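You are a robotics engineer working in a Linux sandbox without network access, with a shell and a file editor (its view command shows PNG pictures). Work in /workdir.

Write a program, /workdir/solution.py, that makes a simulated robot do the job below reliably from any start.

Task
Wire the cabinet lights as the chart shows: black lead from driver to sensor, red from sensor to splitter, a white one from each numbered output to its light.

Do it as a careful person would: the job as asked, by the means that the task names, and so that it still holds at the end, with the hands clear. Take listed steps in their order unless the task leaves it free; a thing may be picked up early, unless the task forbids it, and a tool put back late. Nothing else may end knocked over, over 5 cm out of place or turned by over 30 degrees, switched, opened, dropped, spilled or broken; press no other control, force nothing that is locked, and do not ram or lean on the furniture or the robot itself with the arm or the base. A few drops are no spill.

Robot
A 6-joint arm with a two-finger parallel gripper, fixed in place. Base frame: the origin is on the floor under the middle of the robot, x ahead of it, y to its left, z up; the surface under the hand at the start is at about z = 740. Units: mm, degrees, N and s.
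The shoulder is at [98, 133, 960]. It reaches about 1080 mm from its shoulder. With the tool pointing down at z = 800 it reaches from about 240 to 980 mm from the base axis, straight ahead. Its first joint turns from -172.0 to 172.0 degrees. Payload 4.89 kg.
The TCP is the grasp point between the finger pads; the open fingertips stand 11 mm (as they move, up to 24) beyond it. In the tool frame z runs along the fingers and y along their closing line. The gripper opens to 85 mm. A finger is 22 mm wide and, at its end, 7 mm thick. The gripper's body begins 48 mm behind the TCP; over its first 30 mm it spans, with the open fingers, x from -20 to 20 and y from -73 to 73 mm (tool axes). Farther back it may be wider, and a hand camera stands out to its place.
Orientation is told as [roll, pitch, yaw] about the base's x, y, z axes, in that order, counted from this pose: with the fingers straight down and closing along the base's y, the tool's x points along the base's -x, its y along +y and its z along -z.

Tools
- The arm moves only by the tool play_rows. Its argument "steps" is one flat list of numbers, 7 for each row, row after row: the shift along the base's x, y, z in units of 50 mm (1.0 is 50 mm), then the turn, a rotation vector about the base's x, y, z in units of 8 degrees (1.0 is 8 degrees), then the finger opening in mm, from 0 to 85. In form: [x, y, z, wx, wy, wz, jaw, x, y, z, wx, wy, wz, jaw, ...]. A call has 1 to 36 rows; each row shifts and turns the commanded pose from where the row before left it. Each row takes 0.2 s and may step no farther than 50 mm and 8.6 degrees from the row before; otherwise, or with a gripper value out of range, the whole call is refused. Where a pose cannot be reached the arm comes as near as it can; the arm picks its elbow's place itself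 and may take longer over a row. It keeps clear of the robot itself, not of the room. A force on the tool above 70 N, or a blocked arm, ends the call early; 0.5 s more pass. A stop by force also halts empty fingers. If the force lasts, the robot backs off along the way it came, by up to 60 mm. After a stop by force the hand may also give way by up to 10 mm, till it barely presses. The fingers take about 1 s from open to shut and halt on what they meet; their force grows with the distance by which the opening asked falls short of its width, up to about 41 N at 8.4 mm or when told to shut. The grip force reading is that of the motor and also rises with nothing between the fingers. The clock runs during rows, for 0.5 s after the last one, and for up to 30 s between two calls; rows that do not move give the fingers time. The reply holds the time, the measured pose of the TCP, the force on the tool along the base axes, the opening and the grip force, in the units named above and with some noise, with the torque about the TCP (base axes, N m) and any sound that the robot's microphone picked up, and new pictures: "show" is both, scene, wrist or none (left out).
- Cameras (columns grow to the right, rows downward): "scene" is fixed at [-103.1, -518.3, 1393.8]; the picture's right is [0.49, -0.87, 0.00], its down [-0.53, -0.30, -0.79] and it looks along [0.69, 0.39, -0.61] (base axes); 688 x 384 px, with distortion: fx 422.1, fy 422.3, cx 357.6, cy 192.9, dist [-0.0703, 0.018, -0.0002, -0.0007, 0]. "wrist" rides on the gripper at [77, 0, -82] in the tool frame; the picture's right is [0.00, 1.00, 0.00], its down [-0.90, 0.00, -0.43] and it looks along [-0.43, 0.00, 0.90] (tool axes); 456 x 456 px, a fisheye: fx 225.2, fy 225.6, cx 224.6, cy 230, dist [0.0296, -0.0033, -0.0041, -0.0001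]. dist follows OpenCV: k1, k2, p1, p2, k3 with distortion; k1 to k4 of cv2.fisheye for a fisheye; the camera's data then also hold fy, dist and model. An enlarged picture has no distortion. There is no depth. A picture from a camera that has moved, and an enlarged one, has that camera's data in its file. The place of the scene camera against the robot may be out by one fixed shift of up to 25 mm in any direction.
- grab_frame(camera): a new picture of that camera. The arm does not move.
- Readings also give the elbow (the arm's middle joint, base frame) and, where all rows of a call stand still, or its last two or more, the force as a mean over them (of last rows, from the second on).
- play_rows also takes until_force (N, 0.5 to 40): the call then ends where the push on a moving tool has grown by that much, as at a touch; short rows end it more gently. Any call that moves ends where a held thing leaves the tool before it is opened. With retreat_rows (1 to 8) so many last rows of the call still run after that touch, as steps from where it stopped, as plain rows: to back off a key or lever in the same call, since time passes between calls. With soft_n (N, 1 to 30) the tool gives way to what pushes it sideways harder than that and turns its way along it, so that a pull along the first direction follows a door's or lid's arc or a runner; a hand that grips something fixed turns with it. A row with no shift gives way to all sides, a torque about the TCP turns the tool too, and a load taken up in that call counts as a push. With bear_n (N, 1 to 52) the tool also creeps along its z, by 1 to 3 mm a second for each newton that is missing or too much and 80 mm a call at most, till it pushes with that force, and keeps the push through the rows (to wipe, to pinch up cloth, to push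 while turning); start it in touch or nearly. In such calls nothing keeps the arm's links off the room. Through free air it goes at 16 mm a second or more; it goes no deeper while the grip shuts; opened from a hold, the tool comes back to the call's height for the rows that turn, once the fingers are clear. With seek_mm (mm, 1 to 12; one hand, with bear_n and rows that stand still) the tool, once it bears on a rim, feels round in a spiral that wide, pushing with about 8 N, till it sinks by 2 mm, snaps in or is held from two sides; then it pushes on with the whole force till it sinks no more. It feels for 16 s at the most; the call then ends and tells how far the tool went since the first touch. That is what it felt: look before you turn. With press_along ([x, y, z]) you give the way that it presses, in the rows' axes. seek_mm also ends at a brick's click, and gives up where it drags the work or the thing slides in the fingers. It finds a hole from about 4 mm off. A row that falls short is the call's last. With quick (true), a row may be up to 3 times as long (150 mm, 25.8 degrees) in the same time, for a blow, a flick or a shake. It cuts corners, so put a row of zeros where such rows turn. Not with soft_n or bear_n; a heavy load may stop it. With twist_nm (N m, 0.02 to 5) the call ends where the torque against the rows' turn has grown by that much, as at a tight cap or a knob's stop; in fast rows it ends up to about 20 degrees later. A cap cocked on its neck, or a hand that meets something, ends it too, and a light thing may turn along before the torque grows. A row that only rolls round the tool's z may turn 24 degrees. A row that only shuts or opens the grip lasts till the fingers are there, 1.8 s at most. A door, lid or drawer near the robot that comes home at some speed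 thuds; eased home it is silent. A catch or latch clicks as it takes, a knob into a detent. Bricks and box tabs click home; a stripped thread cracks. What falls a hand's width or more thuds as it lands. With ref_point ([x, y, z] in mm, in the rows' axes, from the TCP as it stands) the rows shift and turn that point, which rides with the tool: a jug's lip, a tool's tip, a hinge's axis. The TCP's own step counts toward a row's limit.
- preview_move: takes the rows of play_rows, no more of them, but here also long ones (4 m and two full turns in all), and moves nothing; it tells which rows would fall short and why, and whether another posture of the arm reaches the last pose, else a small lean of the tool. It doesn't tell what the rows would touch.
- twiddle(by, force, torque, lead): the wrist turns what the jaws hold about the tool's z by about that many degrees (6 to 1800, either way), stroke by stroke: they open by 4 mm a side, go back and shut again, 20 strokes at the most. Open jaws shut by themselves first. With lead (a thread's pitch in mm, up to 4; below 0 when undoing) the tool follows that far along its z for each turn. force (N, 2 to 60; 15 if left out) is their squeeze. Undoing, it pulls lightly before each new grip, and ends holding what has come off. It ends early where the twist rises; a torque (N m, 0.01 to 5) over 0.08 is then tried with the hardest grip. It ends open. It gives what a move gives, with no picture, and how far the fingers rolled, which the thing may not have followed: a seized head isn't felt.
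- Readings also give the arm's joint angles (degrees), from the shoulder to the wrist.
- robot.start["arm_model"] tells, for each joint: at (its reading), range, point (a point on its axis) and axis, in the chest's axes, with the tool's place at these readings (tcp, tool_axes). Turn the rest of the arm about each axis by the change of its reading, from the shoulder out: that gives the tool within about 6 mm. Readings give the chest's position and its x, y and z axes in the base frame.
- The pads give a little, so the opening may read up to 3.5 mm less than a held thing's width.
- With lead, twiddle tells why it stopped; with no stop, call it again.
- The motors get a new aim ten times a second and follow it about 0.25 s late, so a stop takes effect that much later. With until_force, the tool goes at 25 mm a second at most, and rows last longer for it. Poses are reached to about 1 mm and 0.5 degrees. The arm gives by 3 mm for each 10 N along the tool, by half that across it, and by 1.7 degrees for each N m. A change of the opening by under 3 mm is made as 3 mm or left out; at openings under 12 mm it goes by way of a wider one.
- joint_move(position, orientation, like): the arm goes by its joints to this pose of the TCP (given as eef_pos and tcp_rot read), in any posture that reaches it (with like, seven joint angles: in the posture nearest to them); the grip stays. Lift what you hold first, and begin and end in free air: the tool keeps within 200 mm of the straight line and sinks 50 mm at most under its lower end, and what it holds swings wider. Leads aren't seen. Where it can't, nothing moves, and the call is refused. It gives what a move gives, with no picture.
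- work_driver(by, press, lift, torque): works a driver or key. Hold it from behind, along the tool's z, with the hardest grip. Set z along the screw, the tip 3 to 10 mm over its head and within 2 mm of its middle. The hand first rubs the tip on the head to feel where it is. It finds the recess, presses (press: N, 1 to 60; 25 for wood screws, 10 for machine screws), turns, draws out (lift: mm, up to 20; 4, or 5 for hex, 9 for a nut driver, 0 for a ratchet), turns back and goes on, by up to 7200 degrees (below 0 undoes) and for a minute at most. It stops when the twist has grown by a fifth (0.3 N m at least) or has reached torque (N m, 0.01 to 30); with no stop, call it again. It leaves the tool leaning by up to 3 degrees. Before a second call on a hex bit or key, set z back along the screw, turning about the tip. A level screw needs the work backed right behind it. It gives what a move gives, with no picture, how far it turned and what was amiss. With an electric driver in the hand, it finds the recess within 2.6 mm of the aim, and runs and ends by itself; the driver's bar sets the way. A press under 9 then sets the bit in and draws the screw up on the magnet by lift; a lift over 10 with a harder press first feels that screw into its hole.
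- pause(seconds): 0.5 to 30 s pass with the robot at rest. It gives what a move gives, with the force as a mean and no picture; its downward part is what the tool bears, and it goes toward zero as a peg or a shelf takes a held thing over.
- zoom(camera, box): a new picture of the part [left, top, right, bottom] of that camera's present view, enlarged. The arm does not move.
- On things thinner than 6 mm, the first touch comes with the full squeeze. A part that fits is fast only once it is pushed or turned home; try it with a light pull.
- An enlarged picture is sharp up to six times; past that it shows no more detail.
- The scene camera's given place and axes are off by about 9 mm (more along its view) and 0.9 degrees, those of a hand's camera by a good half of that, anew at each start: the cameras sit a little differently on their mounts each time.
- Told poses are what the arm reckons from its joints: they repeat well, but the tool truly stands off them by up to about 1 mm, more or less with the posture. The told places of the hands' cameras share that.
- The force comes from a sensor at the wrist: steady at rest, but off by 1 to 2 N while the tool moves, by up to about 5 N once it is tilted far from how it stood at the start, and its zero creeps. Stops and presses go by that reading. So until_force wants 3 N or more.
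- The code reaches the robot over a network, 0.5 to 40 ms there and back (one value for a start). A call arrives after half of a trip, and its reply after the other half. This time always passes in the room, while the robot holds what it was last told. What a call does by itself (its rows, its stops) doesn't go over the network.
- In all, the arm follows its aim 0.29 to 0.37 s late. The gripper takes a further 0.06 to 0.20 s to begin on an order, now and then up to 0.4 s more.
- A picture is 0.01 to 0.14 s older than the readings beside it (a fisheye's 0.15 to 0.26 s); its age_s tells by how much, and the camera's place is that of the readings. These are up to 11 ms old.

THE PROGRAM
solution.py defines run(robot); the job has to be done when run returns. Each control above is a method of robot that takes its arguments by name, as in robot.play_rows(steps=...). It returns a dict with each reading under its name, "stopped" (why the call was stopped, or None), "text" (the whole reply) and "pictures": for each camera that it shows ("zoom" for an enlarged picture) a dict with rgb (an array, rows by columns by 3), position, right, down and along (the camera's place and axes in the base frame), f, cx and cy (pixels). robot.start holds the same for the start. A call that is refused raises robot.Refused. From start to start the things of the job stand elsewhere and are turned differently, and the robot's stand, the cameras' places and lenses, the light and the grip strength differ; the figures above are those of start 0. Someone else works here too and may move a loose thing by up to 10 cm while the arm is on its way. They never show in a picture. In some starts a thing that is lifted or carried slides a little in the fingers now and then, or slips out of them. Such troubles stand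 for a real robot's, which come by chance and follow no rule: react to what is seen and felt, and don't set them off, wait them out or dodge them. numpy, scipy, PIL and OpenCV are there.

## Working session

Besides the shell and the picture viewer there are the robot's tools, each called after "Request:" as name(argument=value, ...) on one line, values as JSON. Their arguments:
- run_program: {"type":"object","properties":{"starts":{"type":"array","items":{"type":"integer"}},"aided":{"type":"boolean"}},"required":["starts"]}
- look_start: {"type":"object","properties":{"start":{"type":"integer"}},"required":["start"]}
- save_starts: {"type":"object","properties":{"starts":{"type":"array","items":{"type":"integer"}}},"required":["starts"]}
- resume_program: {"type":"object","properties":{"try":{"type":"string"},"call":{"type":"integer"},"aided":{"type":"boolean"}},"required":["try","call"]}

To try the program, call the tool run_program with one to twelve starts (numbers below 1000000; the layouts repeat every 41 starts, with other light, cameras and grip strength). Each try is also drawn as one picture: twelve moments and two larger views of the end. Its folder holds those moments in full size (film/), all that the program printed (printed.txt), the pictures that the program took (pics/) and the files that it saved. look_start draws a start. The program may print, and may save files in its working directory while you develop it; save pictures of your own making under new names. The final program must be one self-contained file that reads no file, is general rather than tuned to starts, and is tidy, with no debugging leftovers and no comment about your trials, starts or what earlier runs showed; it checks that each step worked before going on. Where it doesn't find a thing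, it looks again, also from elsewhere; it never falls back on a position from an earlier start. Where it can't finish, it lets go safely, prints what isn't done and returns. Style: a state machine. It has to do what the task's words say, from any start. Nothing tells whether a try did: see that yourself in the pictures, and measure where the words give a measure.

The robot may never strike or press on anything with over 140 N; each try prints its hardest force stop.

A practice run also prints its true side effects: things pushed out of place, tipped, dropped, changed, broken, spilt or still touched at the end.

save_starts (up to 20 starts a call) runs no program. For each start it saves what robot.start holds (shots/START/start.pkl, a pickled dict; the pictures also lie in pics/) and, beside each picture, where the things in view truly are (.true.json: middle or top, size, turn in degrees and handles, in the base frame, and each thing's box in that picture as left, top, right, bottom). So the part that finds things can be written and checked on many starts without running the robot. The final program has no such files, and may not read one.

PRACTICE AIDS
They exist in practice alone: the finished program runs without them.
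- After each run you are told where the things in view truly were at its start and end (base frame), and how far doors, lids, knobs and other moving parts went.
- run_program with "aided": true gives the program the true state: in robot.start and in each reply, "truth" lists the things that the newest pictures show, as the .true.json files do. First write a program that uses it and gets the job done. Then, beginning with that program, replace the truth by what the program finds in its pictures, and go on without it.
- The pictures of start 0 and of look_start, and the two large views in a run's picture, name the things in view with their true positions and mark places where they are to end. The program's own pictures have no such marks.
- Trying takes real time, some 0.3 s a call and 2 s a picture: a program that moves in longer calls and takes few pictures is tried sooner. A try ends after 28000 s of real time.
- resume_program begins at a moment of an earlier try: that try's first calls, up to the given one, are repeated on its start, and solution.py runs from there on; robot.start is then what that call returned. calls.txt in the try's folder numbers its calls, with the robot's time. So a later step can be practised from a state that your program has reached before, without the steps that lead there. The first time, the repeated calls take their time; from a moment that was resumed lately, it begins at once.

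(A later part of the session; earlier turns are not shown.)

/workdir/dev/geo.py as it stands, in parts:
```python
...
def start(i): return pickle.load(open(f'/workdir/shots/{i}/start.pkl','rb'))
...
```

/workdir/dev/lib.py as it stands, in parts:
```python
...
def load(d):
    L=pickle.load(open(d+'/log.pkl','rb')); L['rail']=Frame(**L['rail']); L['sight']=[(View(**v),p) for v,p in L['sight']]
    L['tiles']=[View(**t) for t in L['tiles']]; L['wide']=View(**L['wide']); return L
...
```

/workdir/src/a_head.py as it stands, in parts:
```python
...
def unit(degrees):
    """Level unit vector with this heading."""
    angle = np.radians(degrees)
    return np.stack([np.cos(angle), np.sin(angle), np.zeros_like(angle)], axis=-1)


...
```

Request:
run_program(starts=[0,22,24])

```text
start 0: the program ran to its end; ended at 704 s after 491 calls; force stops 0; side effects: none; picture: runs/011_start0/film.png
truly, at the start (base frame, mm): black lead middle [792.0, -25.0, 743.0]; black plug middle [887.0, 59.0, 747.0], turned -124.0 degrees; black plug middle [697.0, -109.0, 747.0], turned -125.0 degrees; red lead middle [508.0, -304.0, 744.0]; red plug middle [623.0, -231.0, 747.0], turned -123.0 degrees; red plug middle [396.0, -382.0, 747.0], turned 122.0 degrees; white lead middle [622.0, -176.0, 742.0]; white plug middle [776.0, 41.0, 747.0], turned -107.0 degrees; white plug middle [467.0, -394.0, 747.0], turned -110.0 degrees; white lead middle [563.0, -87.0, 742.0]; white plug middle [762.0, 91.0, 747.0], turned -119.0 degrees; white plug middle [363.0, -264.0, 747.0], turned -126.0 degrees; white lead middle [570.0, -34.0, 743.0]; white plug middle [766.0, 142.0, 747.0], turned -137.0 degrees; white plug middle [358.0, -182.0, 747.0], turned -135.0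 degrees; white lead middle [459.0, -128.0, 742.0]
truly, at the end (base frame, mm): black lead middle [832.0, 65.0, 770.0]; black plug middle [910.0, 45.0, 777.0], turned -45.0 degrees; black plug middle [853.0, -12.0, 777.0], turned -75.0 degrees; red lead middle [766.0, -9.0, 760.0]; red plug middle [825.0, -40.0, 777.0], turned -139.0 degrees; red plug middle [768.0, -97.0, 777.0], turned -171.0 degrees; white lead middle [560.0, -150.0, 754.0]; white plug middle [705.0, -160.0, 777.0], turned -38.0 degrees; white plug middle [532.0, -333.0, 777.0], turned 166.0 degrees; white lead middle [488.0, -206.0, 753.0]; white plug middle [680.0, -185.0, 777.0], turned -33.0 degrees; white plug middle [471.0, -394.0, 777.0], turned 145.0 degrees; white lead middle [568.0, -109.0, 754.0]; white plug middle [731.0, -134.0, 777.0], turned -8.0 degrees; white plug middle [592.0, -273.0, 777.0], turned 121.0 degrees; white lead middle [453.0, -254.0, 756.0]
150 w0.97/150 w0.93/202
#382 556s CHOOSE>APPROACH output 4 | firm white [ 265. -234.] h-174 c1.2 jaw26 gap2.0 al-5 (0.0, 0.0, 0.0)
#384 563s APPROACH>TAKE [ 263.7 -233.8] h-174
#387 568s TAKE>CARRY w13.9 z26.5
      #394 [363.6 -36.4  57.4] [-0.5 -0.2 -0.5] 13.9  
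      #395 [361.7 -21.5  57. ] [-4.2 -8.3 -0. ] 13.9  
      #396 [361.6 -17.8  56.9] [-3.7 -8.1  0.4] 13.9 snap 
      #397 [361.7 -18.6  56.8] [-6.5  7.8 -5.5] 13.9  
#397 580s PUSH_HOME>LET_GO 
#405 586s SURVEY>CHOOSE R21 b*/0 r*/0 w*/0 w0.91/224 w0.72/147 w0.97/147
#405 586s CHOOSE>APPROACH output 3 | firm white [ 156. -157.] h174 c0.2 jaw26 gap2.0 al-2 (0.0, 0.0, 0.0)
#407 594s APPROACH>TAKE [ 155.9 -156.5] h174
#410 599s TAKE>CARRY w13.9 z26.6
      #417 [327.5 -32.3  56.8] [-0.3 -0.4 -0.2] 13.9  
      #418 [325.7 -20.4  57. ] [ -3.9 -16.5   3.1] 13.9  
      #419 [325.3 -16.4  56.9] [ -3.8 -16.    1.5] 13.9 snap 
      #420 [325.3 -16.7  56.6] [-5.4  5.4 -5.4] 13.9  
#420 612s PUSH_HOME>LET_GO 
#428 617s SURVEY>CHOOSE R22 b*/0 r*/0 w*/0 w*/0 w0.94/202 w0.72/202
#428 617s CHOOSE>APPROACH output 2 | cable white [218. -59.] h179 c1.0 jaw14 gap0.0 al0 (0, 0, 0) by [ 52. -19.]
#430 625s APPROACH>TAKE [218.5 -59.8] h179
      #432 [220.7 -61.4  25.2] [ 0.8 -0.1  0.2] 14.5  stopped in row 8: the force on the tool changed by as much a
#433 630s TAKE>SHIFT w2.0 z25.2
#436 635s SHIFT>LET_GO 
#444 642s SURVEY>CHOOSE R23 b*/0 r*/0 w*/0 w*/0 w0.93/200 w0.96/200
#444 642s CHOOSE>APPROACH output 2 | firm white [225. -72.] h171 c0.2 jaw26 gap2.0 al-2 (0.0, 0.0, 0.0)
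#446 650s APPROACH>TAKE [224.3 -72.7] h172
#449 655s TAKE>CARRY w13.9 z25.6
      #456 [290.4 -31.   56. ] [-0.2 -0.  -0.7] 13.9  
      #457 [289.7 -19.5  55.9] [ -1.3 -19.2   3.8] 13.9  
      #458 [289.7 -15.5  55.9] [ -1.1 -17.1   2.6] 13.9 snap 
      #459 [289.8 -15.6  55.7] [-3.7 -4.2  1.7] 13.9  
#459 667s PUSH_HOME>LET_GO 
#467 672s SURVEY>CHOOSE R24 b*/0 r*/0 w*/0 w*/0 w*/0 w0.94/999
#467 672s CHOOSE>APPROACH output 1 | firm white [  51. -187.] h169 c0.2 jaw26 gap2.0 al-2 (0.0, 0.0, 0.0)
#469 678s APPROACH>TAKE [  50.5 -186.1] h169
#472 683s TAKE>CARRY w13.9 z25.4
      #479 [254.6 -31.4  55.3] [-0.3 -0.4 -0.3] 13.9  
      #480 [253.6 -19.3  55.5] [ -0.6 -17.7   3.6] 13.9  
      #481 [253.4 -15.1  55.4] [ -0.  -15.3   2.3] 13.9 snap 
      #482 [253.5 -15.4  55.1] [-3.2 -0.8  1.5] 13.9  
#482 696s PUSH_HOME>LET_GO 
#490 701s SURVEY>CHOOSE R25 b*/0 r*/0 w*/0 w*/0 w*/0 w*/0
#490 701s CHOOSE>FINISH 
END seated 12 rounds 25 real 1102

start 22: the program ran to its end; ended at 554 s after 392 calls; force stops 0; side effects: none; picture: runs/011_start22/film.png
truly, at the start (base frame, mm): black lead middle [547.0, -620.0, 743.0]; black plug middle [673.0, -607.0, 747.0], turned -159.0 degrees; black plug middle [421.0, -632.0, 747.0], turned -161.0 degrees; red lead middle [176.0, -599.0, 743.0]; red plug middle [312.0, -587.0, 747.0], turned -161.0 degrees; red plug middle [40.0, -612.0, 747.0], turned -153.0 degrees; white lead middle [497.0, -548.0, 742.0]; white plug middle [763.0, -533.0, 747.0], turned -160.0 degrees; white plug middle [232.0, -563.0, 747.0], turned -170.0 degrees; white lead middle [367.0, -534.0, 743.0]; white plug middle [631.0, -569.0, 747.0], turned 96.0 degrees; white plug middle [102.0, -510.0, 747.0], turned -139.0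 degrees; white lead middle [427.0, -527.0, 743.0]; white plug middle [691.0, -508.0, 747.0], turned -158.0 degrees; white plug middle [163.0, -545.0, 747.0], turned 175.0 degrees; white lead middle [320.0, -460.0, 742.0]
truly, at the end (base frame, mm): black lead middle [680.0, -593.0, 767.0]; black plug middle [725.0, -662.0, 777.0], turned -1.0 degrees; black plug middle [645.0, -662.0, 777.0], turned 100.0 degrees; red lead middle [557.0, -588.0, 767.0]; red plug middle [605.0, -662.0, 777.0], turned -175.0 degrees; red plug middle [525.0, -661.0, 777.0], turned -131.0 degrees; white lead middle [388.0, -530.0, 754.0]; white plug middle [472.0, -662.0, 777.0], turned -132.0 degrees; white plug middle [275.0, -660.0, 777.0], turned 97.0 degrees; white lead middle [251.0, -540.0, 755.0]; white plug middle [400.0, -662.0, 777.0], turned -113.0 degrees; white plug middle [105.0, -661.0, 777.0], turned 99.0 degrees; white lead middle [328.0, -536.0, 755.0]; white plug middle [436.0, -662.0, 777.0], turned -95.0 degrees; white plug middle [190.0, -661.0, 777.0], turned 103.0 degrees; white lead middle [193.0, -550.0, 755.0]
#282 401s SURVEY>CHOOSE R15 b*/0 r*/0 w0.94/136 w0.95/135 w0.94/133 w0.93/0
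#282 401s CHOOSE>APPROACH output 4 | loose white [ 445. -234.] h-176 c0.6 jaw25 gap5.5 al0 (0, 0, 0) by [23. 19.]
#284 408s APPROACH>TAKE [ 444.2 -232.5] h-178
#287 414s TAKE>SHIFT w13.9 z29.4
#290 419s SHIFT>LET_GO 
#298 426s SURVEY>CHOOSE R16 b*/0 r*/0 w0.95/135 w0.95/136 w0.95/133 w0.94/0
#298 426s CHOOSE>APPROACH output 4 | firm white [ 465. -212.] h172 c0.2 jaw26 gap2.0 al-2 (0.0, 0.0, 0.0)
#300 433s APPROACH>TAKE [ 464.  -211.5] h171
#303 438s TAKE>CARRY w13.9 z25.5
      #310 [361.4 -32.4  55.5] [-0.4 -0.4 -0.1] 13.9  
      #311 [361.1 -19.5  55.3] [ -0.2 -16.1   3.5] 13.9  
      #312 [361.1 -15.4  55.5] [ -0.9 -15.3   2.4] 13.9 snap 
      #313 [361.1 -15.6  55.2] [-2.8  2.4  0. ] 13.9  
#313 451s PUSH_HOME>LET_GO 
#321 456s SURVEY>CHOOSE R17 b*/0 r*/0 w*/0 w0.96/228 w0.96/228 w0.94/228
#321 456s CHOOSE>APPROACH output 3 | firm white [ 252. -223.] h171 c0.2 jaw26 gap2.0 al-2 (0.0, 0.0, 0.0)
#323 462s APPROACH>TAKE [ 250.9 -221.8] h170
#326 468s TAKE>CARRY w13.9 z25.2
      #333 [324.5 -32.7  55.1] [-0.4 -0.1 -0. ] 13.9  
      #334 [324.9 -18.7  55.1] [  1.7 -13.2   3.2] 13.9  
      #335 [325.  -14.9  55. ] [  1.5 -10.8   1.6] 13.9 snap 
      #336 [325.  -15.1  54.7] [0.  3.1 1.1] 13.9  
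#336 480s PUSH_HOME>LET_GO 
#344 486s SURVEY>CHOOSE R18 b*/0 r*/0 w*/0 w*/0 w0.96/230 w0.96/230
#344 486s CHOOSE>APPROACH output 2 | firm white [  74. -167.] h179 c0.5 jaw26 gap2.0 al-2 (0.0, 0.0, 0.0)
#346 492s APPROACH>TAKE [  74.3 -165.4] h178
#349 497s TAKE>CARRY w13.9 z24.2
      #356 [288.3 -32.8  54.4] [-0.4  0.2 -0.2] 13.9  
      #357 [289.  -17.   54.2] [ 2.1 -9.5  1.2] 13.9  
      #358 [288.8 -14.2  54.2] [ 2.6 -9.7  1.6] 13.9 snap 
      #359 [288.9 -14.4  53.9] [0.4 2.4 2.7] 13.9  
#359 511s PUSH_HOME>LET_GO 
#367 517s SURVEY>CHOOSE R19 b*/0 r*/0 w*/0 w*/0 w*/0 w0.96/999
#367 517s CHOOSE>APPROACH output 1 | firm white [ -17. -142.] h178 c0.2 jaw26 gap2.0 al-2 (0.0, 0.0, 0.0)
#369 524s APPROACH>TAKE [ -16.6 -140.6] h176
#372 529s TAKE>CARRY w13.9 z24.1
      #379 [251.7 -31.5  54.4] [0.1 0.2 0. ] 13.9  
      #380 [252.8 -18.1  54.2] [  6.1 -13.9   3.6] 13.9  
      #381 [252.8 -15.6  54.4] [  6.1 -16.5   3.8] 13.9  
      #382 [252.7 -12.9  54.3] [  6.4 -16.4   3.7] 13.9 snap 
      #383 [252.8 -13.1  54.1] [ 4.2 -3.4  4.8] 13.9  
#383 544s PUSH_HOME>LET_GO 
#391 550s SURVEY>CHOOSE R20 b*/0 r*/0 w*/0 w*/0 w*/0 w*/0
#391 550s CHOOSE>FINISH 
END seated 12 rounds 20 real 832

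start 24: the program ran to its end; ended at 1431 s after 957 calls; force stops 0; side effects: none; picture: runs/011_start24/film.png
truly, at the start (base frame, mm): black lead middle [609.0, -641.0, 743.0]; black plug middle [735.0, -628.0, 747.0], turned -143.0 degrees; black plug middle [482.0, -650.0, 747.0], turned -167.0 degrees; red lead middle [195.0, -596.0, 743.0]; red plug middle [332.0, -591.0, 747.0], turned -164.0 degrees; red plug middle [59.0, -602.0, 747.0], turned -156.0 degrees; white lead middle [502.0, -658.0, 742.0]; white plug middle [770.0, -662.0, 747.0], turned 38.0 degrees; white plug middle [235.0, -648.0, 749.0], turned -79.0 degrees; white lead middle [306.0, -633.0, 742.0]; white plug middle [573.0, -631.0, 747.0], turned -157.0 degrees; white plug middle [39.0, -635.0, 747.0], turned -163.0 degrees; white lead middle [423.0, -547.0, 742.0]; white plug middle [690.0, -541.0, 747.0], turned -160.0 degrees; white plug middle [156.0, -554.0, 747.0], turned -166.0 degrees; white lead middle [280.0, -471.0, 742.0]
truly, at the end (base frame, mm): black lead middle [680.0, -593.0, 767.0]; black plug middle [725.0, -661.0, 777.0], turned -1.0 degrees; black plug middle [645.0, -662.0, 777.0], turned 124.0 degrees; red lead middle [557.0, -588.0, 766.0]; red plug middle [605.0, -662.0, 777.0], turned -64.0 degrees; red plug middle [525.0, -662.0, 777.0], turned -107.0 degrees; white lead middle [450.0, -612.0, 750.0]; white plug middle [702.0, -658.0, 747.0], turned -105.0 degrees; white plug middle [275.0, -661.0, 777.0], turned -142.0 degrees; white lead middle [204.0, -630.0, 742.0]; white plug middle [462.0, -590.0, 747.0], turned -81.0 degrees; white plug middle [-52.0, -636.0, 747.0], turned -180.0 degrees; white lead middle [388.0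, -542.0, 748.0]; white plug middle [650.0, -514.0, 747.0], turned -39.0 degrees; white plug middle [190.0, -662.0, 777.0], turned 134.0 degrees; white lead middle [280.0, -471.0, 742.0]
 SURVEY>CHOOSE R63 b*/0 r*/0 w0.95/144 w0.96/144 w0.78/207 w0.77/199
#860 1283s CHOOSE>APPROACH light 3 | cable white [ 671. -174.] h21 c1.0 jaw14 gap0.0 al0 (0, 0, 0) by [92. 77.]
#862 1290s APPROACH>TAKE [ 670.2 -172. ] h21
#864 1294s TAKE>LET_GO w14.4 z91.7
#872 1300s SURVEY>CHOOSE R64 b*/0 r*/0 w0.95/144 w0.96/144 w0.80/220 w0.79/221
#872 1300s CHOOSE>APPROACH light 3 | pressed white [ 710. -170.] h90 c2.5 jaw0 gap14.0 al0 (0, 0, 0) by [15. 84.]
#874 1308s APPROACH>TAKE [ 710.5 -169.5] h90
#876 1312s TAKE>LET_GO w0.0 z105.4
#884 1318s SURVEY>CHOOSE R65 b*/0 r*/0 w0.94/144 w0.96/144 w0.79/220 w0.70/220
#884 1318s CHOOSE>APPROACH light 3 | loose white [ 715. -169.] h5 c0.2 jaw25 gap2.0 al0 (0, 0, 0) by [92. 77.]
#886 1326s APPROACH>TAKE [ 709.4 -167.5] h6
#888 1330s TAKE>LET_GO w25.5 z97.2
#896 1336s SURVEY>CHOOSE R66 b*/0 r*/0 w0.94/144 w0.97/144 w0.82/218 w0.79/221
#896 1336s CHOOSE>APPROACH light 3 | cable white [ 675. -174.] h16 c1.0 jaw14 gap0.0 al0 (0, 0, 0) by [92. 77.]
#898 1344s APPROACH>TAKE [ 674.  -171.7] h16
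#900 1348s TAKE>LET_GO w14.1 z92.3
#908 1354s SURVEY>CHOOSE R67 b*/0 r*/0 w0.94/144 w0.96/144 w0.81/220 w0.80/221
#908 1354s CHOOSE>APPROACH light 3 | pressed white [ 711. -170.] h90 c2.5 jaw0 gap14.0 al0 (0, 0, 0) by [15. 84.]
#910 1362s APPROACH>TAKE [ 710.9 -169.7] h90
#912 1366s TAKE>LET_GO w0.0 z105.5
#920 1372s SURVEY>CHOOSE R68 b*/0 r*/0 w0.95/145 w0.97/145 w0.79/220 w0.77/221
#920 1372s CHOOSE>APPROACH light 3 | loose white [ 710. -170.] h5 c0.2 jaw25 gap2.0 al0 (0, 0, 0) by [92. 77.]
#922 1380s APPROACH>TAKE [ 709.4 -167.7] h6
#924 1384s TAKE>LET_GO w25.5 z97.6
#932 1390s SURVEY>CHOOSE R69 b*/0 r*/0 w0.94/144 w0.96/144 w0.82/208 w0.71/201
#932 1390s CHOOSE>APPROACH light 3 | cable white [ 685. -172.] h7 c1.0 jaw14 gap0.0 al0 (0, 0, 0) by [92. 77.]
#934 1398s APPROACH>TAKE [ 684.3 -169.9] h7
#936 1402s TAKE>LET_GO w13.5 z92.2
#944 1409s SURVEY>CHOOSE R70 b*/0 r*/0 w0.95/144 w0.97/144 w0.80/208 w0.79/201
#944 1409s CHOOSE>APPROACH light 3 | pressed white [ 710. -170.] h90 c2.5 jaw0 gap14.0 al0 (0, 0, 0) by [15. 84.]
#946 1417s APPROACH>TAKE [ 710.5 -169.5] h90
#948 1420s TAKE>LET_GO w0.0 z106.1
#956 1427s SURVEY>CHOOSE R71 b*/0 r*/0 w0.94/144 w0.96/144 w0.81/219 w0.79/220
#956 1427s CHOOSE>FINISH 
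Not done: the white lead from output 1 to light 1.
Not done: the white lead from output 2 to light 2.
Not done: the white lead from output 3 to light 3.
Not done: the white lead from output 4 to light 4.
END seated 6 rounds 71 real 1644
```

```bash
cd /workdir; grep -v '^      #.* $' runs/011_start24/printed.txt | cut -c1-230 | head -150
```

```text
#17 23s CALIBRATE>SURVEY (Frame(x=np.float64(725.6433985413171), y=np.float64(-673.5693092331322), heading=np.float64(-179.88998338465527), z=740.0), array([ 7.67,  3.27,  5.47, -0.17, -0.32,  0.32]))
#22 26s SURVEY>CHOOSE R1 b0.83/999 r0.94/999 w0.92/189 w0.91/189 w0.71/186 w0.78/186
#22 26s CHOOSE>APPROACH driver out | loose white [  34. -135.] h-180 c0.2 jaw25 gap2.0 al0 (0, 0, 0) by [ 15. -26.]
#24 35s APPROACH>TAKE [  34.5 -133.6] h-180
#27 40s TAKE>SHIFT w14.1 z25.1
#30 45s SHIFT>LET_GO 
#38 52s SURVEY>CHOOSE R2 b0.81/999 r0.95/999 w0.92/211 w0.91/210 w0.78/208 w0.78/208
#38 52s CHOOSE>APPROACH driver out | loose white [150. -44.] h178 c0.6 jaw20 gap5.5 al0 (0, 0, 0) by [113. -41.]
#40 60s APPROACH>TAKE [150.9 -42.9] h178
#43 65s TAKE>SHIFT w14.1 z29.0
#46 74s SHIFT>LET_GO 
#54 81s SURVEY>CHOOSE R3 b0.81/999 r0.94/999 w0.79/202 w0.92/167 w0.77/202 w0.90/167
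#54 81s CHOOSE>APPROACH driver out | cable black [ 23. -44.] h-170 c1.7 jaw14 gap0.0 al0 (0, 0, 0) by [-10. -54.]
#56 89s APPROACH>TAKE [ 23.1 -44.1] h-170
      #58 [ 23.2 -43.7  23.7] [ 0.2 -0.6  1.6] 14.4  stopped in row 8: the force on the tool changed by as much a
#59 94s TAKE>SHIFT w2.1 z23.8
#62 99s SHIFT>LET_GO 
#70 106s SURVEY>CHOOSE R4 b0.84/999 r0.95/999 w0.91/169 w0.80/169 w0.78/221 w0.90/223
#70 106s CHOOSE>APPROACH driver out | firm black [ -21. -108.] h-169 c0.2 jaw26 gap2.0 al-2 (0.0, 0.0, 0.0)
#72 114s APPROACH>TAKE [ -20.4 -107.3] h-169
#75 119s TAKE>CARRY w14.1 z26.7
#85 131s PUSH_HOME>LET_GO 
#93 138s SURVEY>CHOOSE R5 b0.84/999 r0.95/999 w0.92/224 w0.79/223 w0.77/223 w0.52/224
#93 138s CHOOSE>APPROACH sensor in | firm black [175. -81.] h31 c0.2 jaw26 gap2.0 al-2 (0.0, 0.0, 0.0)
#95 145s APPROACH>TAKE [177.5 -79.4] h29
#98 150s TAKE>CARRY w14.1 z27.0
#109 163s PUSH_HOME>LET_GO 
#117 170s SURVEY>CHOOSE R6 b*/0 r0.94/999 w0.80/182 w0.92/182 w0.78/222 w0.52/220
#117 170s CHOOSE>APPROACH sensor out | loose red [393. -84.] h-179 c0.6 jaw25 gap5.5 al0 (0, 0, 0) by [-10. -54.]
#119 178s APPROACH>TAKE [392.4 -83.7] h-179
#122 183s TAKE>SHIFT w14.1 z29.3
#125 189s SHIFT>LET_GO 
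#133 196s SURVEY>CHOOSE R7 b*/0 r0.94/999 w0.92/200 w0.81/201 w0.78/205 w0.42/200
#133 196s CHOOSE>APPROACH sensor out | firm red [ 383. -139.] h-178 c0.2 jaw26 gap2.0 al-2 (0.0, 0.0, 0.0)
#135 203s APPROACH>TAKE [ 381.7 -138.7] h-179
#138 208s TAKE>CARRY w14.1 z25.2
#149 222s PUSH_HOME>LET_GO 
#157 228s SURVEY>CHOOSE R8 b*/0 r0.93/999 w0.80/200 w0.92/184 w0.79/203 w0.50/184
#157 228s CHOOSE>APPROACH splitter in | loose red [ 334. -114.] h19 c0.6 jaw25 gap5.5 al0 (0, 0, 0) by [-120.    0.]
#159 235s APPROACH>TAKE [ 334.3 -113.7] h19
#162 241s TAKE>SHIFT w14.1 z28.2
#165 249s SHIFT>LET_GO 
#173 256s SURVEY>CHOOSE R9 b*/0 r0.93/999 w0.80/197 w0.91/197 w0.78/199 w0.42/197
#173 256s CHOOSE>APPROACH splitter in | firm red [ 213. -121.] h39 c0.2 jaw26 gap2.0 al-2 (0.0, 0.0, 0.0)
#175 262s APPROACH>TAKE [ 215.7 -119. ] h38
#178 268s TAKE>CARRY w14.1 z24.5
#189 280s PUSH_HOME>LET_GO 
#197 286s SURVEY>CHOOSE R10 b*/0 r*/0 w0.80/199 w0.92/202 w0.70/180 w0.51/180
#197 286s CHOOSE>APPROACH light 1 | loose white [490. -26.] h-5 c1.0 jaw20 gap1.0 al-6 (0, 18, 0) by [ 65. -55.]
#199 294s APPROACH>TAKE [490.4 -24.8] h-5
#202 299s TAKE>LET_GO w15.6 z28.7
#210 306s SURVEY>CHOOSE R11 b*/0 r*/0 w0.78/193 w0.92/197 w0.79/176 w0.42/176
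#210 306s CHOOSE>APPROACH light 1 | loose white [490. -27.] h-5 c1.0 jaw20 gap1.0 al-6 (0, 18, 0) by [ 65. -55.]
#212 314s APPROACH>TAKE [490.4 -26.5] h-5
#215 320s TAKE>SHIFT w15.3 z29.9
      #218 [550.4 -90.2  29.9] [ 0.7 -1.4  0.2] 15.3  stopped in row 6: the force on the tool changed by as much a
#218 327s SHIFT>LET_GO 
#226 334s SURVEY>CHOOSE R12 b*/0 r*/0 w0.79/201 w0.92/169 w0.90/169 w0.77/204
#226 334s CHOOSE>APPROACH light 1 | firm white [554. -84.] h-5 c0.2 jaw26 gap2.0 al-2 (0.0, 0.0, 0.0)
#228 342s APPROACH>TAKE [553.9 -83.9] h-6
#231 347s TAKE>CARRY w14.1 z24.9
#241 360s PUSH_HOME>LET_GO 
#249 365s SURVEY>CHOOSE R13 b*/0 r*/0 w0.89/61 w0.78/219 w0.93/61 w0.77/221
#249 365s CHOOSE>APPROACH light 2 | firm white [ 569. -122.] h0 c0.2 jaw26 gap2.0 al-2 (0.0, 0.0, 0.0)
#251 373s APPROACH>TAKE [ 569.4 -120.9] h0
#254 378s TAKE>CARRY w14.1 z24.0
#264 390s PUSH_HOME>LET_GO 
#272 397s SURVEY>CHOOSE R14 b*/0 r*/0 w0.90/124 w0.96/124 w0.78/209 w0.77/211
#272 397s CHOOSE>APPROACH light 3 | firm white [ 711. -169.] h5 c0.2 jaw26 gap2.0 al-2 (0.0, 0.0, 0.0)
#274 404s APPROACH>TAKE [ 709.8 -167.4] h6
#276 407s TAKE>LET_GO w26.1 z90.3
#284 414s SURVEY>CHOOSE R15 b*/0 r*/0 w0.95/144 w0.96/144 w0.81/220 w0.80/220
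#284 414s CHOOSE>APPROACH light 3 | firm white [ 710. -170.] h5 c0.2 jaw26 gap2.0 al-2 (0.0, 0.0, 0.0)
#286 421s APPROACH>TAKE [ 709.6 -167.3] h6
#288 425s TAKE>LET_GO w26.1 z90.6
#296 432s SURVEY>CHOOSE R16 b*/0 r*/0 w0.94/144 w0.96/144 w0.81/206 w0.71/199
#296 432s CHOOSE>APPROACH light 3 | loose white [ 718. -169.] h5 c0.2 jaw25 gap2.0 al0 (0, 0, 0) by [92. 77.]
#298 439s APPROACH>TAKE [ 709.5 -167.3] h6
#300 443s TAKE>LET_GO w24.9 z94.0
#308 450s SURVEY>CHOOSE R17 b*/0 r*/0 w0.95/145 w0.97/145 w0.82/220 w0.72/220
#308 450s CHOOSE>APPROACH light 3 | cable white [ 679. -172.] h13 c1.0 jaw14 gap0.0 al0 (0, 0, 0) by [92. 77.]
#310 458s APPROACH>TAKE [ 678.1 -170.4] h13
#312 461s TAKE>LET_GO w13.5 z88.2
#320 468s SURVEY>CHOOSE R18 b*/0 r*/0 w0.94/144 w0.96/144 w0.82/220 w0.72/220
#320 468s CHOOSE>APPROACH light 3 | loose white [ 715. -169.] h5 c0.2 jaw25 gap2.0 al0 (0, 0, 0) by [92. 77.]
#322 476s APPROACH>TAKE [ 709.5 -167.3] h6
#324 480s TAKE>LET_GO w24.9 z94.2
#332 486s SURVEY>CHOOSE R19 b*/0 r*/0 w0.94/144 w0.97/144 w0.82/221 w0.80/221
#332 486s CHOOSE>APPROACH light 3 | cable white [ 674. -174.] h15 c1.0 jaw14 gap0.0 al0 (0, 0, 0) by [92. 77.]
#334 494s APPROACH>TAKE [ 673.3 -171.7] h15
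#336 498s TAKE>LET_GO w14.4 z89.8
#344 504s SURVEY>CHOOSE R20 b*/0 r*/0 w0.95/145 w0.97/145 w0.81/221 w0.80/221
#344 504s CHOOSE>APPROACH light 3 | loose white [ 710. -170.] h5 c0.2 jaw25 gap2.0 al0 (0, 0, 0) by [92. 77.]
#346 512s APPROACH>TAKE [ 709.6 -167.2] h6
#348 516s TAKE>LET_GO w25.5 z95.2
#356 522s SURVEY>CHOOSE R21 b*/0 r*/0 w0.94/144 w0.96/144 w0.82/220 w0.80/221
#356 522s CHOOSE>APPROACH light 3 | cable white [ 671. -175.] h18 c1.0 jaw14 gap0.0 al0 (0, 0, 0) by [92. 77.]
#358 530s APPROACH>TAKE [ 670.7 -172.4] h18
#360 534s TAKE>LET_GO w14.1 z89.8
#368 540s SURVEY>CHOOSE R22 b*/0 r*/0 w0.93/144 w0.96/144 w0.82/207 w0.72/200
#368 540s CHOOSE>APPROACH light 3 | pressed white [ 718. -169.] h90 c2.5 jaw0 gap14.0 al0 (0, 0, 0) by [15. 84.]
#370 548s APPROACH>TAKE [ 718.3 -168.8] h90
#372 551s TAKE>LET_GO w0.0 z103.4
#380 558s SURVEY>CHOOSE R23 b*/0 r*/0 w0.95/144 w0.96/144 w0.81/220 w0.72/221
#380 558s CHOOSE>APPROACH light 3 | loose white [ 718. -169.] h6 c0.2 jaw25 gap2.0 al0 (0, 0, 0) by [92. 77.]
#382 565s APPROACH>TAKE [ 709.5 -167.3] h6
#384 569s TAKE>LET_GO w24.9 z95.5
#392 576s SURVEY>CHOOSE R24 b*/0 r*/0 w0.94/145 w0.96/145 w0.79/209 w0.78/202
#392 576s CHOOSE>APPROACH light 3 | cable white [ 675. -174.] h14 c1.0 jaw14 gap0.0 al0 (0, 0, 0) by [92. 77.]
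#394 584s APPROACH>TAKE [ 673.8 -171.4] h14
#396 588s TAKE>LET_GO w13.5 z90.5
#404 594s SURVEY>CHOOSE R25 b*/0 r*/0 w0.94/144 w0.97/144 w0.82/208 w0.72/200
#404 594s CHOOSE>APPROACH light 3 | loose white [ 718. -169.] h6 c0.2 jaw25 gap2.0 al0 (0, 0, 0) by [120.   0.]
#406 602s APPROACH>TAKE [ 709.2 -166.8] h6
#408 606s TAKE>LET_GO w24.9 z95.7
#416 612s SURVEY>CHOOSE R26 b*/0 r*/0 w0.94/145 w0.97/145 w0.81/220 w0.72/220
#416 612s CHOOSE>APPROACH light 3 | pressed white [ 718. -169.] h90 c2.5 jaw0 gap14.0 al0 (0, 0, 0) by [15. 84.]
#418 620s APPROACH>TAKE [ 718.  -168.8] h90
#420 624s TAKE>LET_GO w0.0 z104.2
#428 630s SURVEY>CHOOSE R27 b*/0 r*/0 w0.94/145 w0.96/145 w0.79/208 w0.78/201
#428 630s CHOOSE>APPROACH light 3 | cable white [ 675. -174.] h15 c1.0 jaw14 gap0.0 al0 (0, 0, 0) by [92. 77.]
#430 638s APPROACH>TAKE [ 673.9 -171.4] h15
#432 642s TAKE>LET_GO w13.5 z90.8
#440 649s SURVEY>CHOOSE R28 b*/0 r*/0 w0.94/143 w0.97/143 w0.82/207 w0.71/199
#440 649s CHOOSE>APPROACH light 3 | pressed white [ 718. -169.] h90 c2.5 jaw0 gap14.0 al0 (0, 0, 0) by [15. 84.]
#442 658s APPROACH>TAKE [ 717.5 -168.8] h90
#444 661s TAKE>LET_GO w0.0 z103.4
#452 668s SURVEY>CHOOSE R29 b*/0 r*/0 w0.95/144 w0.96/144 w0.81/221 w0.72/220
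#452 668s CHOOSE>APPROACH light 3 | loose white [ 717. -169.] h6 c0.2 jaw25 gap2.0 al0 (0, 0, 0) by [92. 77.]
#454 675s APPROACH>TAKE [ 709.6 -167.3] h6
#456 679s TAKE>LET_GO w25.5 z95.5
#464 686s SURVEY>CHOOSE R30 b*/0 r*/0 w0.95/144 w0.96/144 w0.82/221 w0.72/219
#464 686s CHOOSE>APPROACH light 3 | cable white [ 679. -173.] h13 c1.0 jaw14 gap0.0 al0 (0, 0, 0) by [120.   0.]
#466 694s APPROACH>TAKE [ 678.  -170.4] h13
#468 698s TAKE>LET_GO w13.5 z90.6
#476 704s SURVEY>CHOOSE R31 b*/0 r*/0 w0.94/144 w0.97/144 w0.82/208 w0.80/201
#476 704s CHOOSE>APPROACH light 3 | pressed white [ 712. -169.] h90 c2.5 jaw0 gap14.0 al0 (0, 0, 0) by [15. 84.]
#478 713s APPROACH>TAKE [ 711.6 -169.5] h90
#480 717s TAKE>LET_GO w0.0 z103.5
#488 723s SURVEY>CHOOSE R32 b*/0 r*/0 w0.94/143 w0.96/143 w0.81/217 w0.80/220
#488 723s CHOOSE>APPROACH light 3 | loose white [ 710. -169.] h5 c0.2 jaw25 gap2.0 al0 (0, 0, 0) by [92. 77.]
#490 730s APPROACH>TAKE [ 709.2 -167.8] h6
#492 734s TAKE>LET_GO w25.2 z95.4
#500 741s SURVEY>CHOOSE R33 b*/0 r*/0 w0.94/145 w0.97/145 w0.81/221 w0.80/221
#500 741s CHOOSE>APPROACH light 3 | cable white [ 674. -174.] h15 c1.0 jaw14 gap0.0 al0 (0, 0, 0) by [92. 77.]
#502 749s APPROACH>TAKE [ 673.6 -171.5] h15
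#504 752s TAKE>LET_GO w14.1 z90.8
#512 759s SURVEY>CHOOSE R34 b*/0 r*/0 w0.94/145 w0.97/145 w0.81/208 w0.71/200
#512 759s CHOOSE>APPROACH light 3 | pressed white [ 718. -169.] h90 c2.5 jaw0 gap14.0 al0 (0, 0, 0) by [15. 84.]
#514 768s APPROACH>TAKE [ 718.2 -168.8] h90
```

View /workdir/runs/011_start24/film.png

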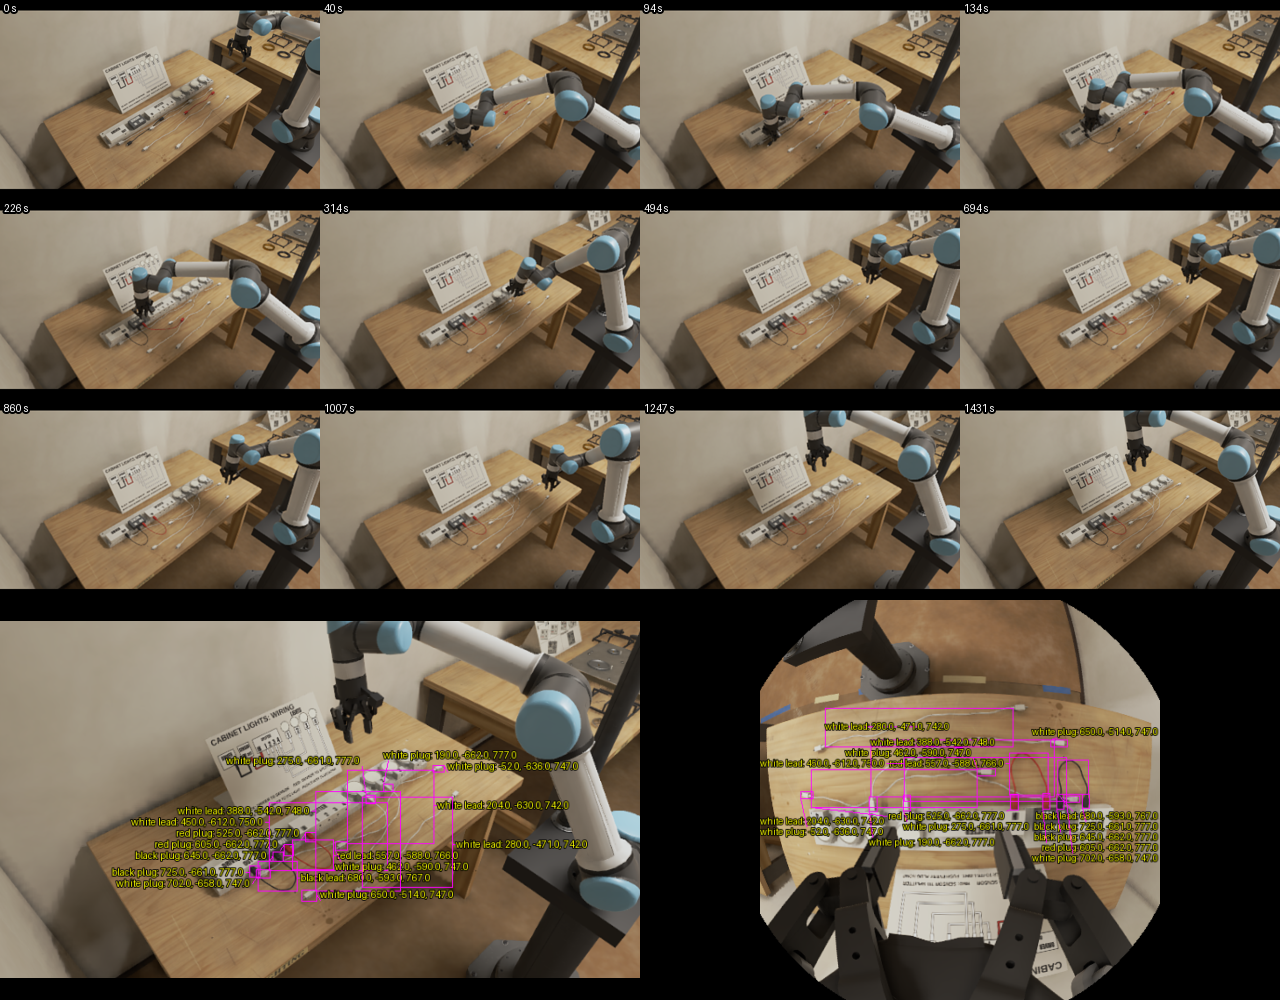

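```bash
cd /workdir; sed -n 270,280p runs/011_start24/calls.txt; cat src/a_head.py src/e_hand.py > solution.py; cat >> solution.py <<'E'
def run(robot):
    print(robot.start['text'][:1500])
    r=robot.play_rows(steps=[0,0,-0.4,0,0,0,26]*3); print(r['text'][:1500]); print(r['stopped'], [k for k in r])
    p=robot.preview_move(steps=[0,0,-0.4,0,0,0,26]*4); print(p)
E
python - <<'E'
import pickle
s=pickle.load(open('shots/24/start.pkl','rb')); print(s['arm_model']); print(s['text'][:600])
E
```

```text
270 396.7 s zoom
271 396.8 s zoom
272 396.8 s zoom
273 404.2 s play_rows
274 404.2 s zoom
275 405.3 s play_rows
276 407.3 s play_rows
277 408.5 s play_rows
278 409.6 s play_rows
279 410.6 s play_rows
280 414.0 s play_rows
{'at': [-109.41, -0.4, 0.0, 100.88, 100.42, 89.96, -109.46], 'range': [[-170.0, 170.0], [-95.0, 112.0], [0.0, 0.0], [2.0, 164.0], [-66.0, 273.0], [-170.0, 170.0], [-175.0, 175.0]], 'point': [[60.0, 0.0, 0.0], [190.2, -45.9, 0.0], [190.2, -45.9, 0.0], [67.6, 0.5, 425.0], [-60.5, -363.1, 353.7], [59.3, -405.3, 353.7], [26.2, -499.5, 253.6]], 'axis': [[0.0, 0.0, 1.0], [0.9432, -0.3323, 0.0], [0.0, 0.0, 0.0], [0.9432, -0.3323, 0.0], [-0.9432, 0.3323, 0.0], [0.3323, 0.9432, 0.001], [0.001, 0.0007, -1.0]], 'slides': [False, False, False, False, False, False, False], 'tcp': [26.3, -499.4, 111.6], 'tool_axes': [[-1.0, -0.0009, -0.001], [-0.0009, 1.0, 0.0007], [0.001, 0.0007, -1.0]]}
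clock: 0.0
eef_pos: [26.4, -499.3, 1071.6]
tcp_rot: [0.0, -0.1, 0.1]
wrist_force: [0.0, 0.0, 0.0]
moment: [0.0, 0.0, 0.0]
width: 85.2
finger_force: 0.1
joint angles: [-109.4, -0.4, 0.0, 100.9, 100.4, 90.0, -109.5]
elbow: [68.0, -0.0, 1385.0]
chest position: [-0.0, 0.1, 960.3]
chest axes: [[1.0, 0.0, 0.0], [0.0, 1.0, 0.0], [0.0, 0.0, 1.0]]
```

Request:
resume_program(try="011_start24", call=273)

```text
start 24: the program ran to its end; ended at 405 s after 2 calls; force stops 0; side effects: none; picture: runs/012_start24/film.png
truly, at the start (base frame, mm): black lead middle [609.0, -641.0, 743.0]; black plug middle [735.0, -628.0, 747.0], turned -143.0 degrees; black plug middle [482.0, -650.0, 747.0], turned -167.0 degrees; red lead middle [195.0, -596.0, 743.0]; red plug middle [332.0, -591.0, 747.0], turned -164.0 degrees; red plug middle [59.0, -602.0, 747.0], turned -156.0 degrees; white lead middle [502.0, -658.0, 742.0]; white plug middle [770.0, -662.0, 747.0], turned 38.0 degrees; white plug middle [235.0, -648.0, 749.0], turned -79.0 degrees; white lead middle [306.0, -633.0, 742.0]; white plug middle [573.0, -631.0, 747.0], turned -157.0 degrees; white plug middle [39.0, -635.0, 747.0], turned -163.0 degrees; white lead middle [423.0, -547.0, 742.0]; white plug middle [690.0, -541.0, 747.0], turned -160.0 degrees; white plug middle [156.0, -554.0, 747.0], turned -166.0 degrees; white lead middle [280.0, -471.0, 742.0]
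truly, at the end (base frame, mm): black lead middle [680.0, -593.0, 767.0]; black plug middle [725.0, -661.0, 777.0], turned -1.0 degrees; black plug middle [645.0, -662.0, 777.0], turned 124.0 degrees; red lead middle [557.0, -588.0, 766.0]; red plug middle [605.0, -662.0, 777.0], turned -64.0 degrees; red plug middle [525.0, -662.0, 777.0], turned -107.0 degrees; white lead middle [450.0, -612.0, 750.0]; white plug middle [702.0, -658.0, 747.0], turned -105.0 degrees; white plug middle [275.0, -661.0, 777.0], turned -142.0 degrees; white lead middle [204.0, -630.0, 742.0]; white plug middle [462.0, -590.0, 747.0], turned -81.0 degrees; white plug middle [-52.0, -636.0, 747.0], turned -180.0 degrees; white lead middle [388.0, -542.0, 748.0]; white plug middle [650.0, -514.0, 747.0], turned -39.0 degrees; white plug middle [190.0, -662.0, 777.0], turned 134.0 degrees; white lead middle [280.0, -471.0, 742.0]
clock: 404.2
eef_pos: [14.7, -505.9, 845.1]
tcp_rot: [0.2, 0.2, -174.9]
wrist_force: [1.3, 0.3, 1.4]
mean force: [0.26, 0.19, 1.11]
moment: [-0.05, 0.18, 0.0]
width: 26.1
finger_force: 0.1
joint angles: [-110.5, 15.9, 0.0, 120.0, 136.0, 89.8, 64.4]
elbow: [26.1, -112.0, 1369.1]
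joints allow a turn about the tool's z of: [110.0, -240.0]
chest position: [-0.0, 0.1, 960.3]
chest axes: [[1.0, 0.0, 0.0], [0.0, 1.0, 0.0], [0.0, 0.0, 1.0]]
clock: 405.0
eef_pos: [15.0, -505.9, 831.3]
tcp_rot: [0.1, 0.2, -174.9]
wrist_force: [0.5, 0.5, 1.4]
moment: [-0.09, 0.07, 0.01]
width: 26.1
finger_force: 0.0
joint angles: [-110.5, 17.5, 0.0, 120.6, 138.2, 89.8, 64.4]
elbow: [22.0, -122.0, 1364.9]
out of reach, approached as far as the arm can: row 1 (row 1: the arm would meet the robot's body; short by 6.0 mm and 0.0 degrees)
joints allow a turn about the tool's z of: [110.0, -240.0]
chest position: [-0.0, 0.1, 960.3]
chest axes: [[1.0, 0.0, 0.0], [0.0, 1.0, 0.0], [0.0, 0.0, 1.0]]
None ['stopped', 'text', 'clock', 'eef_pos', 'tcp_rot', 'wrist_force', 'moment', 'width', 'finger_force', 'joint angles', 'elbow', 'out of reach, approached as far as the arm can', "joints allow a turn about the tool's z of", 'chest position', 'chest axes', 'pictures']
{'stopped': None, 'text': "would fall short: row 1, 2, 3, 4 (row 1: the arm would meet the robot's body; short by 20.0 mm and 0.0 degrees; no clear posture reaches the last pose from here; it does with the tool turned by [15.0, 1.0, 0.0] degrees about the base axes)", 'would fall short': "row 1, 2, 3, 4 (row 1: the arm would meet the robot's body; short by 20.0 mm and 0.0 degrees; no clear posture reaches the last pose from here; it does with the tool turned by [15.0, 1.0, 0.0] degrees about the base axes)", 'pictures': {}}
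```

```bash
cd /workdir; cat src/a_head.py src/e_hand.py > solution.py; cat >> solution.py <<'E'
import re,time
def run(robot):
    p0=np.array(robot.start['eef_pos']); az0=np.degrees(np.arctan2(p0[1],p0[0]-60)); t0=time.time()
    print(robot.start['pictures']['scene']['position'],az0)
    radii=list(range(260,721,40)); why=set()
    for az in np.arange(-50,51,10)+round(az0/10)*10:
        pts=[np.array([60,0,1000])+520*unit((az+az0)/2)]
        for r in radii:
            q=np.array([60,0,0])+r*unit(az); pts+= [q+[0,0,1000],q+[0,0,766]]
        rows=np.diff(np.array([p0]+pts),axis=0)/50
        t=robot.preview_move(steps=np.c_[rows,np.zeros((len(rows),3)),np.full(len(rows),26)].ravel().tolist())['text']
        m=re.search(r'short: rows? ([\d, ]+)',t); bad=[int(v) for v in m.group(1).replace(',',' ').split()] if m else []
        print('%5d'%az,''.join('.hlX'[(2*i+2 in bad)+2*(2*i+3 in bad)] for i in range(len(radii))),t[t.find('('):][:60] if m else t[:60])
    print(time.time()-t0)
E
```

```text
(no output)
```

Request:
run_program(starts=[24,0,1])

```text
start 24: the program crashed; ended at 0 s after 1 calls; force stops 0; side effects: none; picture: runs/013_start24/film.png
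truly, at the start (base frame, mm): black lead middle [609.0, -641.0, 743.0]; black plug middle [735.0, -628.0, 747.0], turned -143.0 degrees; black plug middle [482.0, -650.0, 747.0], turned -167.0 degrees; red lead middle [195.0, -596.0, 743.0]; red plug middle [332.0, -591.0, 747.0], turned -164.0 degrees; red plug middle [59.0, -602.0, 747.0], turned -156.0 degrees; white lead middle [502.0, -658.0, 742.0]; white plug middle [770.0, -662.0, 747.0], turned 38.0 degrees; white plug middle [235.0, -648.0, 749.0], turned -79.0 degrees; white lead middle [306.0, -633.0, 742.0]; white plug middle [573.0, -631.0, 747.0], turned -157.0 degrees; white plug middle [39.0, -635.0, 747.0], turned -163.0 degrees; white lead middle [423.0, -547.0, 742.0]; white plug middle [690.0, -541.0, 747.0], turned -160.0 degrees; white plug middle [156.0, -554.0, 747.0], turned -166.0 degrees; white lead middle [280.0, -471.0, 742.0]
truly, at the end (base frame, mm): black lead middle [609.0, -641.0, 743.0]; black plug middle [735.0, -628.0, 747.0], turned -143.0 degrees; black plug middle [482.0, -650.0, 747.0], turned -167.0 degrees; red lead middle [195.0, -596.0, 743.0]; red plug middle [332.0, -591.0, 747.0], turned -164.0 degrees; red plug middle [59.0, -602.0, 747.0], turned -156.0 degrees; white lead middle [502.0, -658.0, 742.0]; white plug middle [770.0, -662.0, 747.0], turned 38.0 degrees; white plug middle [235.0, -648.0, 749.0], turned -79.0 degrees; white lead middle [306.0, -633.0, 742.0]; white plug middle [573.0, -631.0, 747.0], turned -157.0 degrees; white plug middle [39.0, -635.0, 747.0], turned -163.0 degrees; white lead middle [423.0, -547.0, 742.0]; white plug middle [690.0, -541.0, 747.0], turned -160.0 degrees; white plug middle [156.0, -554.0, 747.0], turned -166.0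 degrees; white lead middle [280.0, -471.0, 742.0]
[1082.4  110.5 1783. ] -93.84986993586772
Traceback (most recent call last):
  File "solution.py", line 306, in run
    t=robot.preview_move(steps=np.c_[rows,np.zeros((len(rows),3)),np.full(len(rows),26)].ravel().tolist())['text']
      ~~~~~~~~~~~~~~~~~~^^^^^^^^^^^^^^^^^^^^^^^^^^^^^^^^^^^^^^^^^^^^^^^^^^^^^^^^^^^^^^^^^^^^^^^^^^^^^^^^^^
Refused: row 17 goes too far

start 0: the program crashed; ended at 0 s after 1 calls; force stops 0; side effects: none; picture: runs/013_start0/film.png
truly, at the start (base frame, mm): black lead middle [792.0, -25.0, 743.0]; black plug middle [887.0, 59.0, 747.0], turned -124.0 degrees; black plug middle [697.0, -109.0, 747.0], turned -125.0 degrees; red lead middle [508.0, -304.0, 744.0]; red plug middle [623.0, -231.0, 747.0], turned -123.0 degrees; red plug middle [396.0, -382.0, 747.0], turned 122.0 degrees; white lead middle [622.0, -176.0, 742.0]; white plug middle [776.0, 41.0, 747.0], turned -107.0 degrees; white plug middle [467.0, -394.0, 747.0], turned -110.0 degrees; white lead middle [563.0, -87.0, 742.0]; white plug middle [762.0, 91.0, 747.0], turned -119.0 degrees; white plug middle [363.0, -264.0, 747.0], turned -126.0 degrees; white lead middle [570.0, -34.0, 743.0]; white plug middle [766.0, 142.0, 747.0], turned -137.0 degrees; white plug middle [358.0, -182.0, 747.0], turned -135.0 degrees; white lead middle [459.0, -128.0, 742.0]
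truly, at the end (base frame, mm): black lead middle [792.0, -25.0, 743.0]; black plug middle [887.0, 59.0, 747.0], turned -124.0 degrees; black plug middle [697.0, -109.0, 747.0], turned -125.0 degrees; red lead middle [508.0, -304.0, 744.0]; red plug middle [623.0, -231.0, 747.0], turned -123.0 degrees; red plug middle [396.0, -382.0, 747.0], turned 122.0 degrees; white lead middle [622.0, -176.0, 742.0]; white plug middle [776.0, 41.0, 747.0], turned -107.0 degrees; white plug middle [467.0, -394.0, 747.0], turned -110.0 degrees; white lead middle [563.0, -87.0, 742.0]; white plug middle [762.0, 91.0, 747.0], turned -119.0 degrees; white plug middle [363.0, -264.0, 747.0], turned -126.0 degrees; white lead middle [570.0, -34.0, 743.0]; white plug middle [766.0, 142.0, 747.0], turned -137.0 degrees; white plug middle [358.0, -182.0, 747.0], turned -135.0 degrees; white lead middle [459.0, -128.0, 742.0]
[-103.1 -518.3 1393.8] -0.6068270923143915
Traceback (most recent call last):
  File "solution.py", line 306, in run
    t=robot.preview_move(steps=np.c_[rows,np.zeros((len(rows),3)),np.full(len(rows),26)].ravel().tolist())['text']
      ~~~~~~~~~~~~~~~~~~^^^^^^^^^^^^^^^^^^^^^^^^^^^^^^^^^^^^^^^^^^^^^^^^^^^^^^^^^^^^^^^^^^^^^^^^^^^^^^^^^^
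Refused: row 17 goes too far

start 1: the program crashed; ended at 0 s after 1 calls; force stops 0; side effects: none; picture: runs/013_start1/film.png
truly, at the start (base frame, mm): black lead middle [493.0, 631.0, 743.0]; black plug middle [506.0, 757.0, 747.0], turned -99.0 degrees; black plug middle [493.0, 505.0, 747.0], turned -77.0 degrees; red lead middle [477.0, 265.0, 743.0]; red plug middle [493.0, 401.0, 747.0], turned -83.0 degrees; red plug middle [462.0, 129.0, 747.0], turned -75.0 degrees; white lead middle [454.0, 566.0, 742.0]; white plug middle [491.0, 830.0, 747.0], turned -73.0 degrees; white plug middle [421.0, 301.0, 747.0], turned -85.0 degrees; white lead middle [363.0, 402.0, 742.0]; white plug middle [372.0, 668.0, 747.0], turned -58.0 degrees; white plug middle [353.0, 135.0, 747.0], turned -35.0 degrees; white lead middle [405.0, 585.0, 743.0]; white plug middle [447.0, 847.0, 747.0], turned -86.0 degrees; white plug middle [353.0, 325.0, 747.0], turned -105.0 degrees; white lead middle [323.0, 477.0, 742.0]
truly, at the end (base frame, mm): black lead middle [493.0, 631.0, 743.0]; black plug middle [506.0, 757.0, 747.0], turned -99.0 degrees; black plug middle [493.0, 505.0, 747.0], turned -77.0 degrees; red lead middle [477.0, 265.0, 743.0]; red plug middle [493.0, 401.0, 747.0], turned -83.0 degrees; red plug middle [462.0, 129.0, 747.0], turned -75.0 degrees; white lead middle [454.0, 566.0, 742.0]; white plug middle [491.0, 830.0, 747.0], turned -73.0 degrees; white plug middle [421.0, 301.0, 747.0], turned -85.0 degrees; white lead middle [363.0, 402.0, 742.0]; white plug middle [372.0, 668.0, 747.0], turned -58.0 degrees; white plug middle [353.0, 135.0, 747.0], turned -35.0 degrees; white lead middle [405.0, 585.0, 743.0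]; white plug middle [447.0, 847.0, 747.0], turned -86.0 degrees; white plug middle [353.0, 325.0, 747.0], turned -105.0 degrees; white lead middle [323.0, 477.0, 742.0]
[ 135.3  938.6 1680.3] 74.85193776920319
Traceback (most recent call last):
  File "solution.py", line 306, in run
    t=robot.preview_move(steps=np.c_[rows,np.zeros((len(rows),3)),np.full(len(rows),26)].ravel().tolist())['text']
      ~~~~~~~~~~~~~~~~~~^^^^^^^^^^^^^^^^^^^^^^^^^^^^^^^^^^^^^^^^^^^^^^^^^^^^^^^^^^^^^^^^^^^^^^^^^^^^^^^^^^
Refused: row 17 goes too far
```

```bash
cd /workdir; cat src/a_head.py src/e_hand.py > solution.py; cat >> solution.py <<'E'
import re,time
def run(robot):
    p0=np.array(robot.start['eef_pos']); az0=np.degrees(np.arctan2(p0[1],p0[0]-60)); t0=time.time()
    radii=list(range(780,259,-20))
    for az in np.arange(-60,61,10)+round(az0/10)*10:
        pts=[np.array([60,0,1000])+650*unit((az+az0)/2),np.array([60,0,1000])+780*unit(az)]+[np.array([60,0,766])+r*unit(az) for r in radii]
        rows=np.diff(np.array([p0]+pts),axis=0)/50
        t=robot.preview_move(steps=np.c_[rows,np.zeros((len(rows),3)),np.full(len(rows),26)].ravel().tolist())['text']
        m=re.search(r'short: rows? ([\d, ]+)',t); bad=[int(v) for v in m.group(1).replace(',',' ').split()] if m else []
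        print('%5d'%az,''.join('.X'[(i+3 in bad)] for i in range(len(radii))),t[t.find('('):][:46] if m else t[:60])
    print(time.time()-t0)
E
```

```text
(no output)
```

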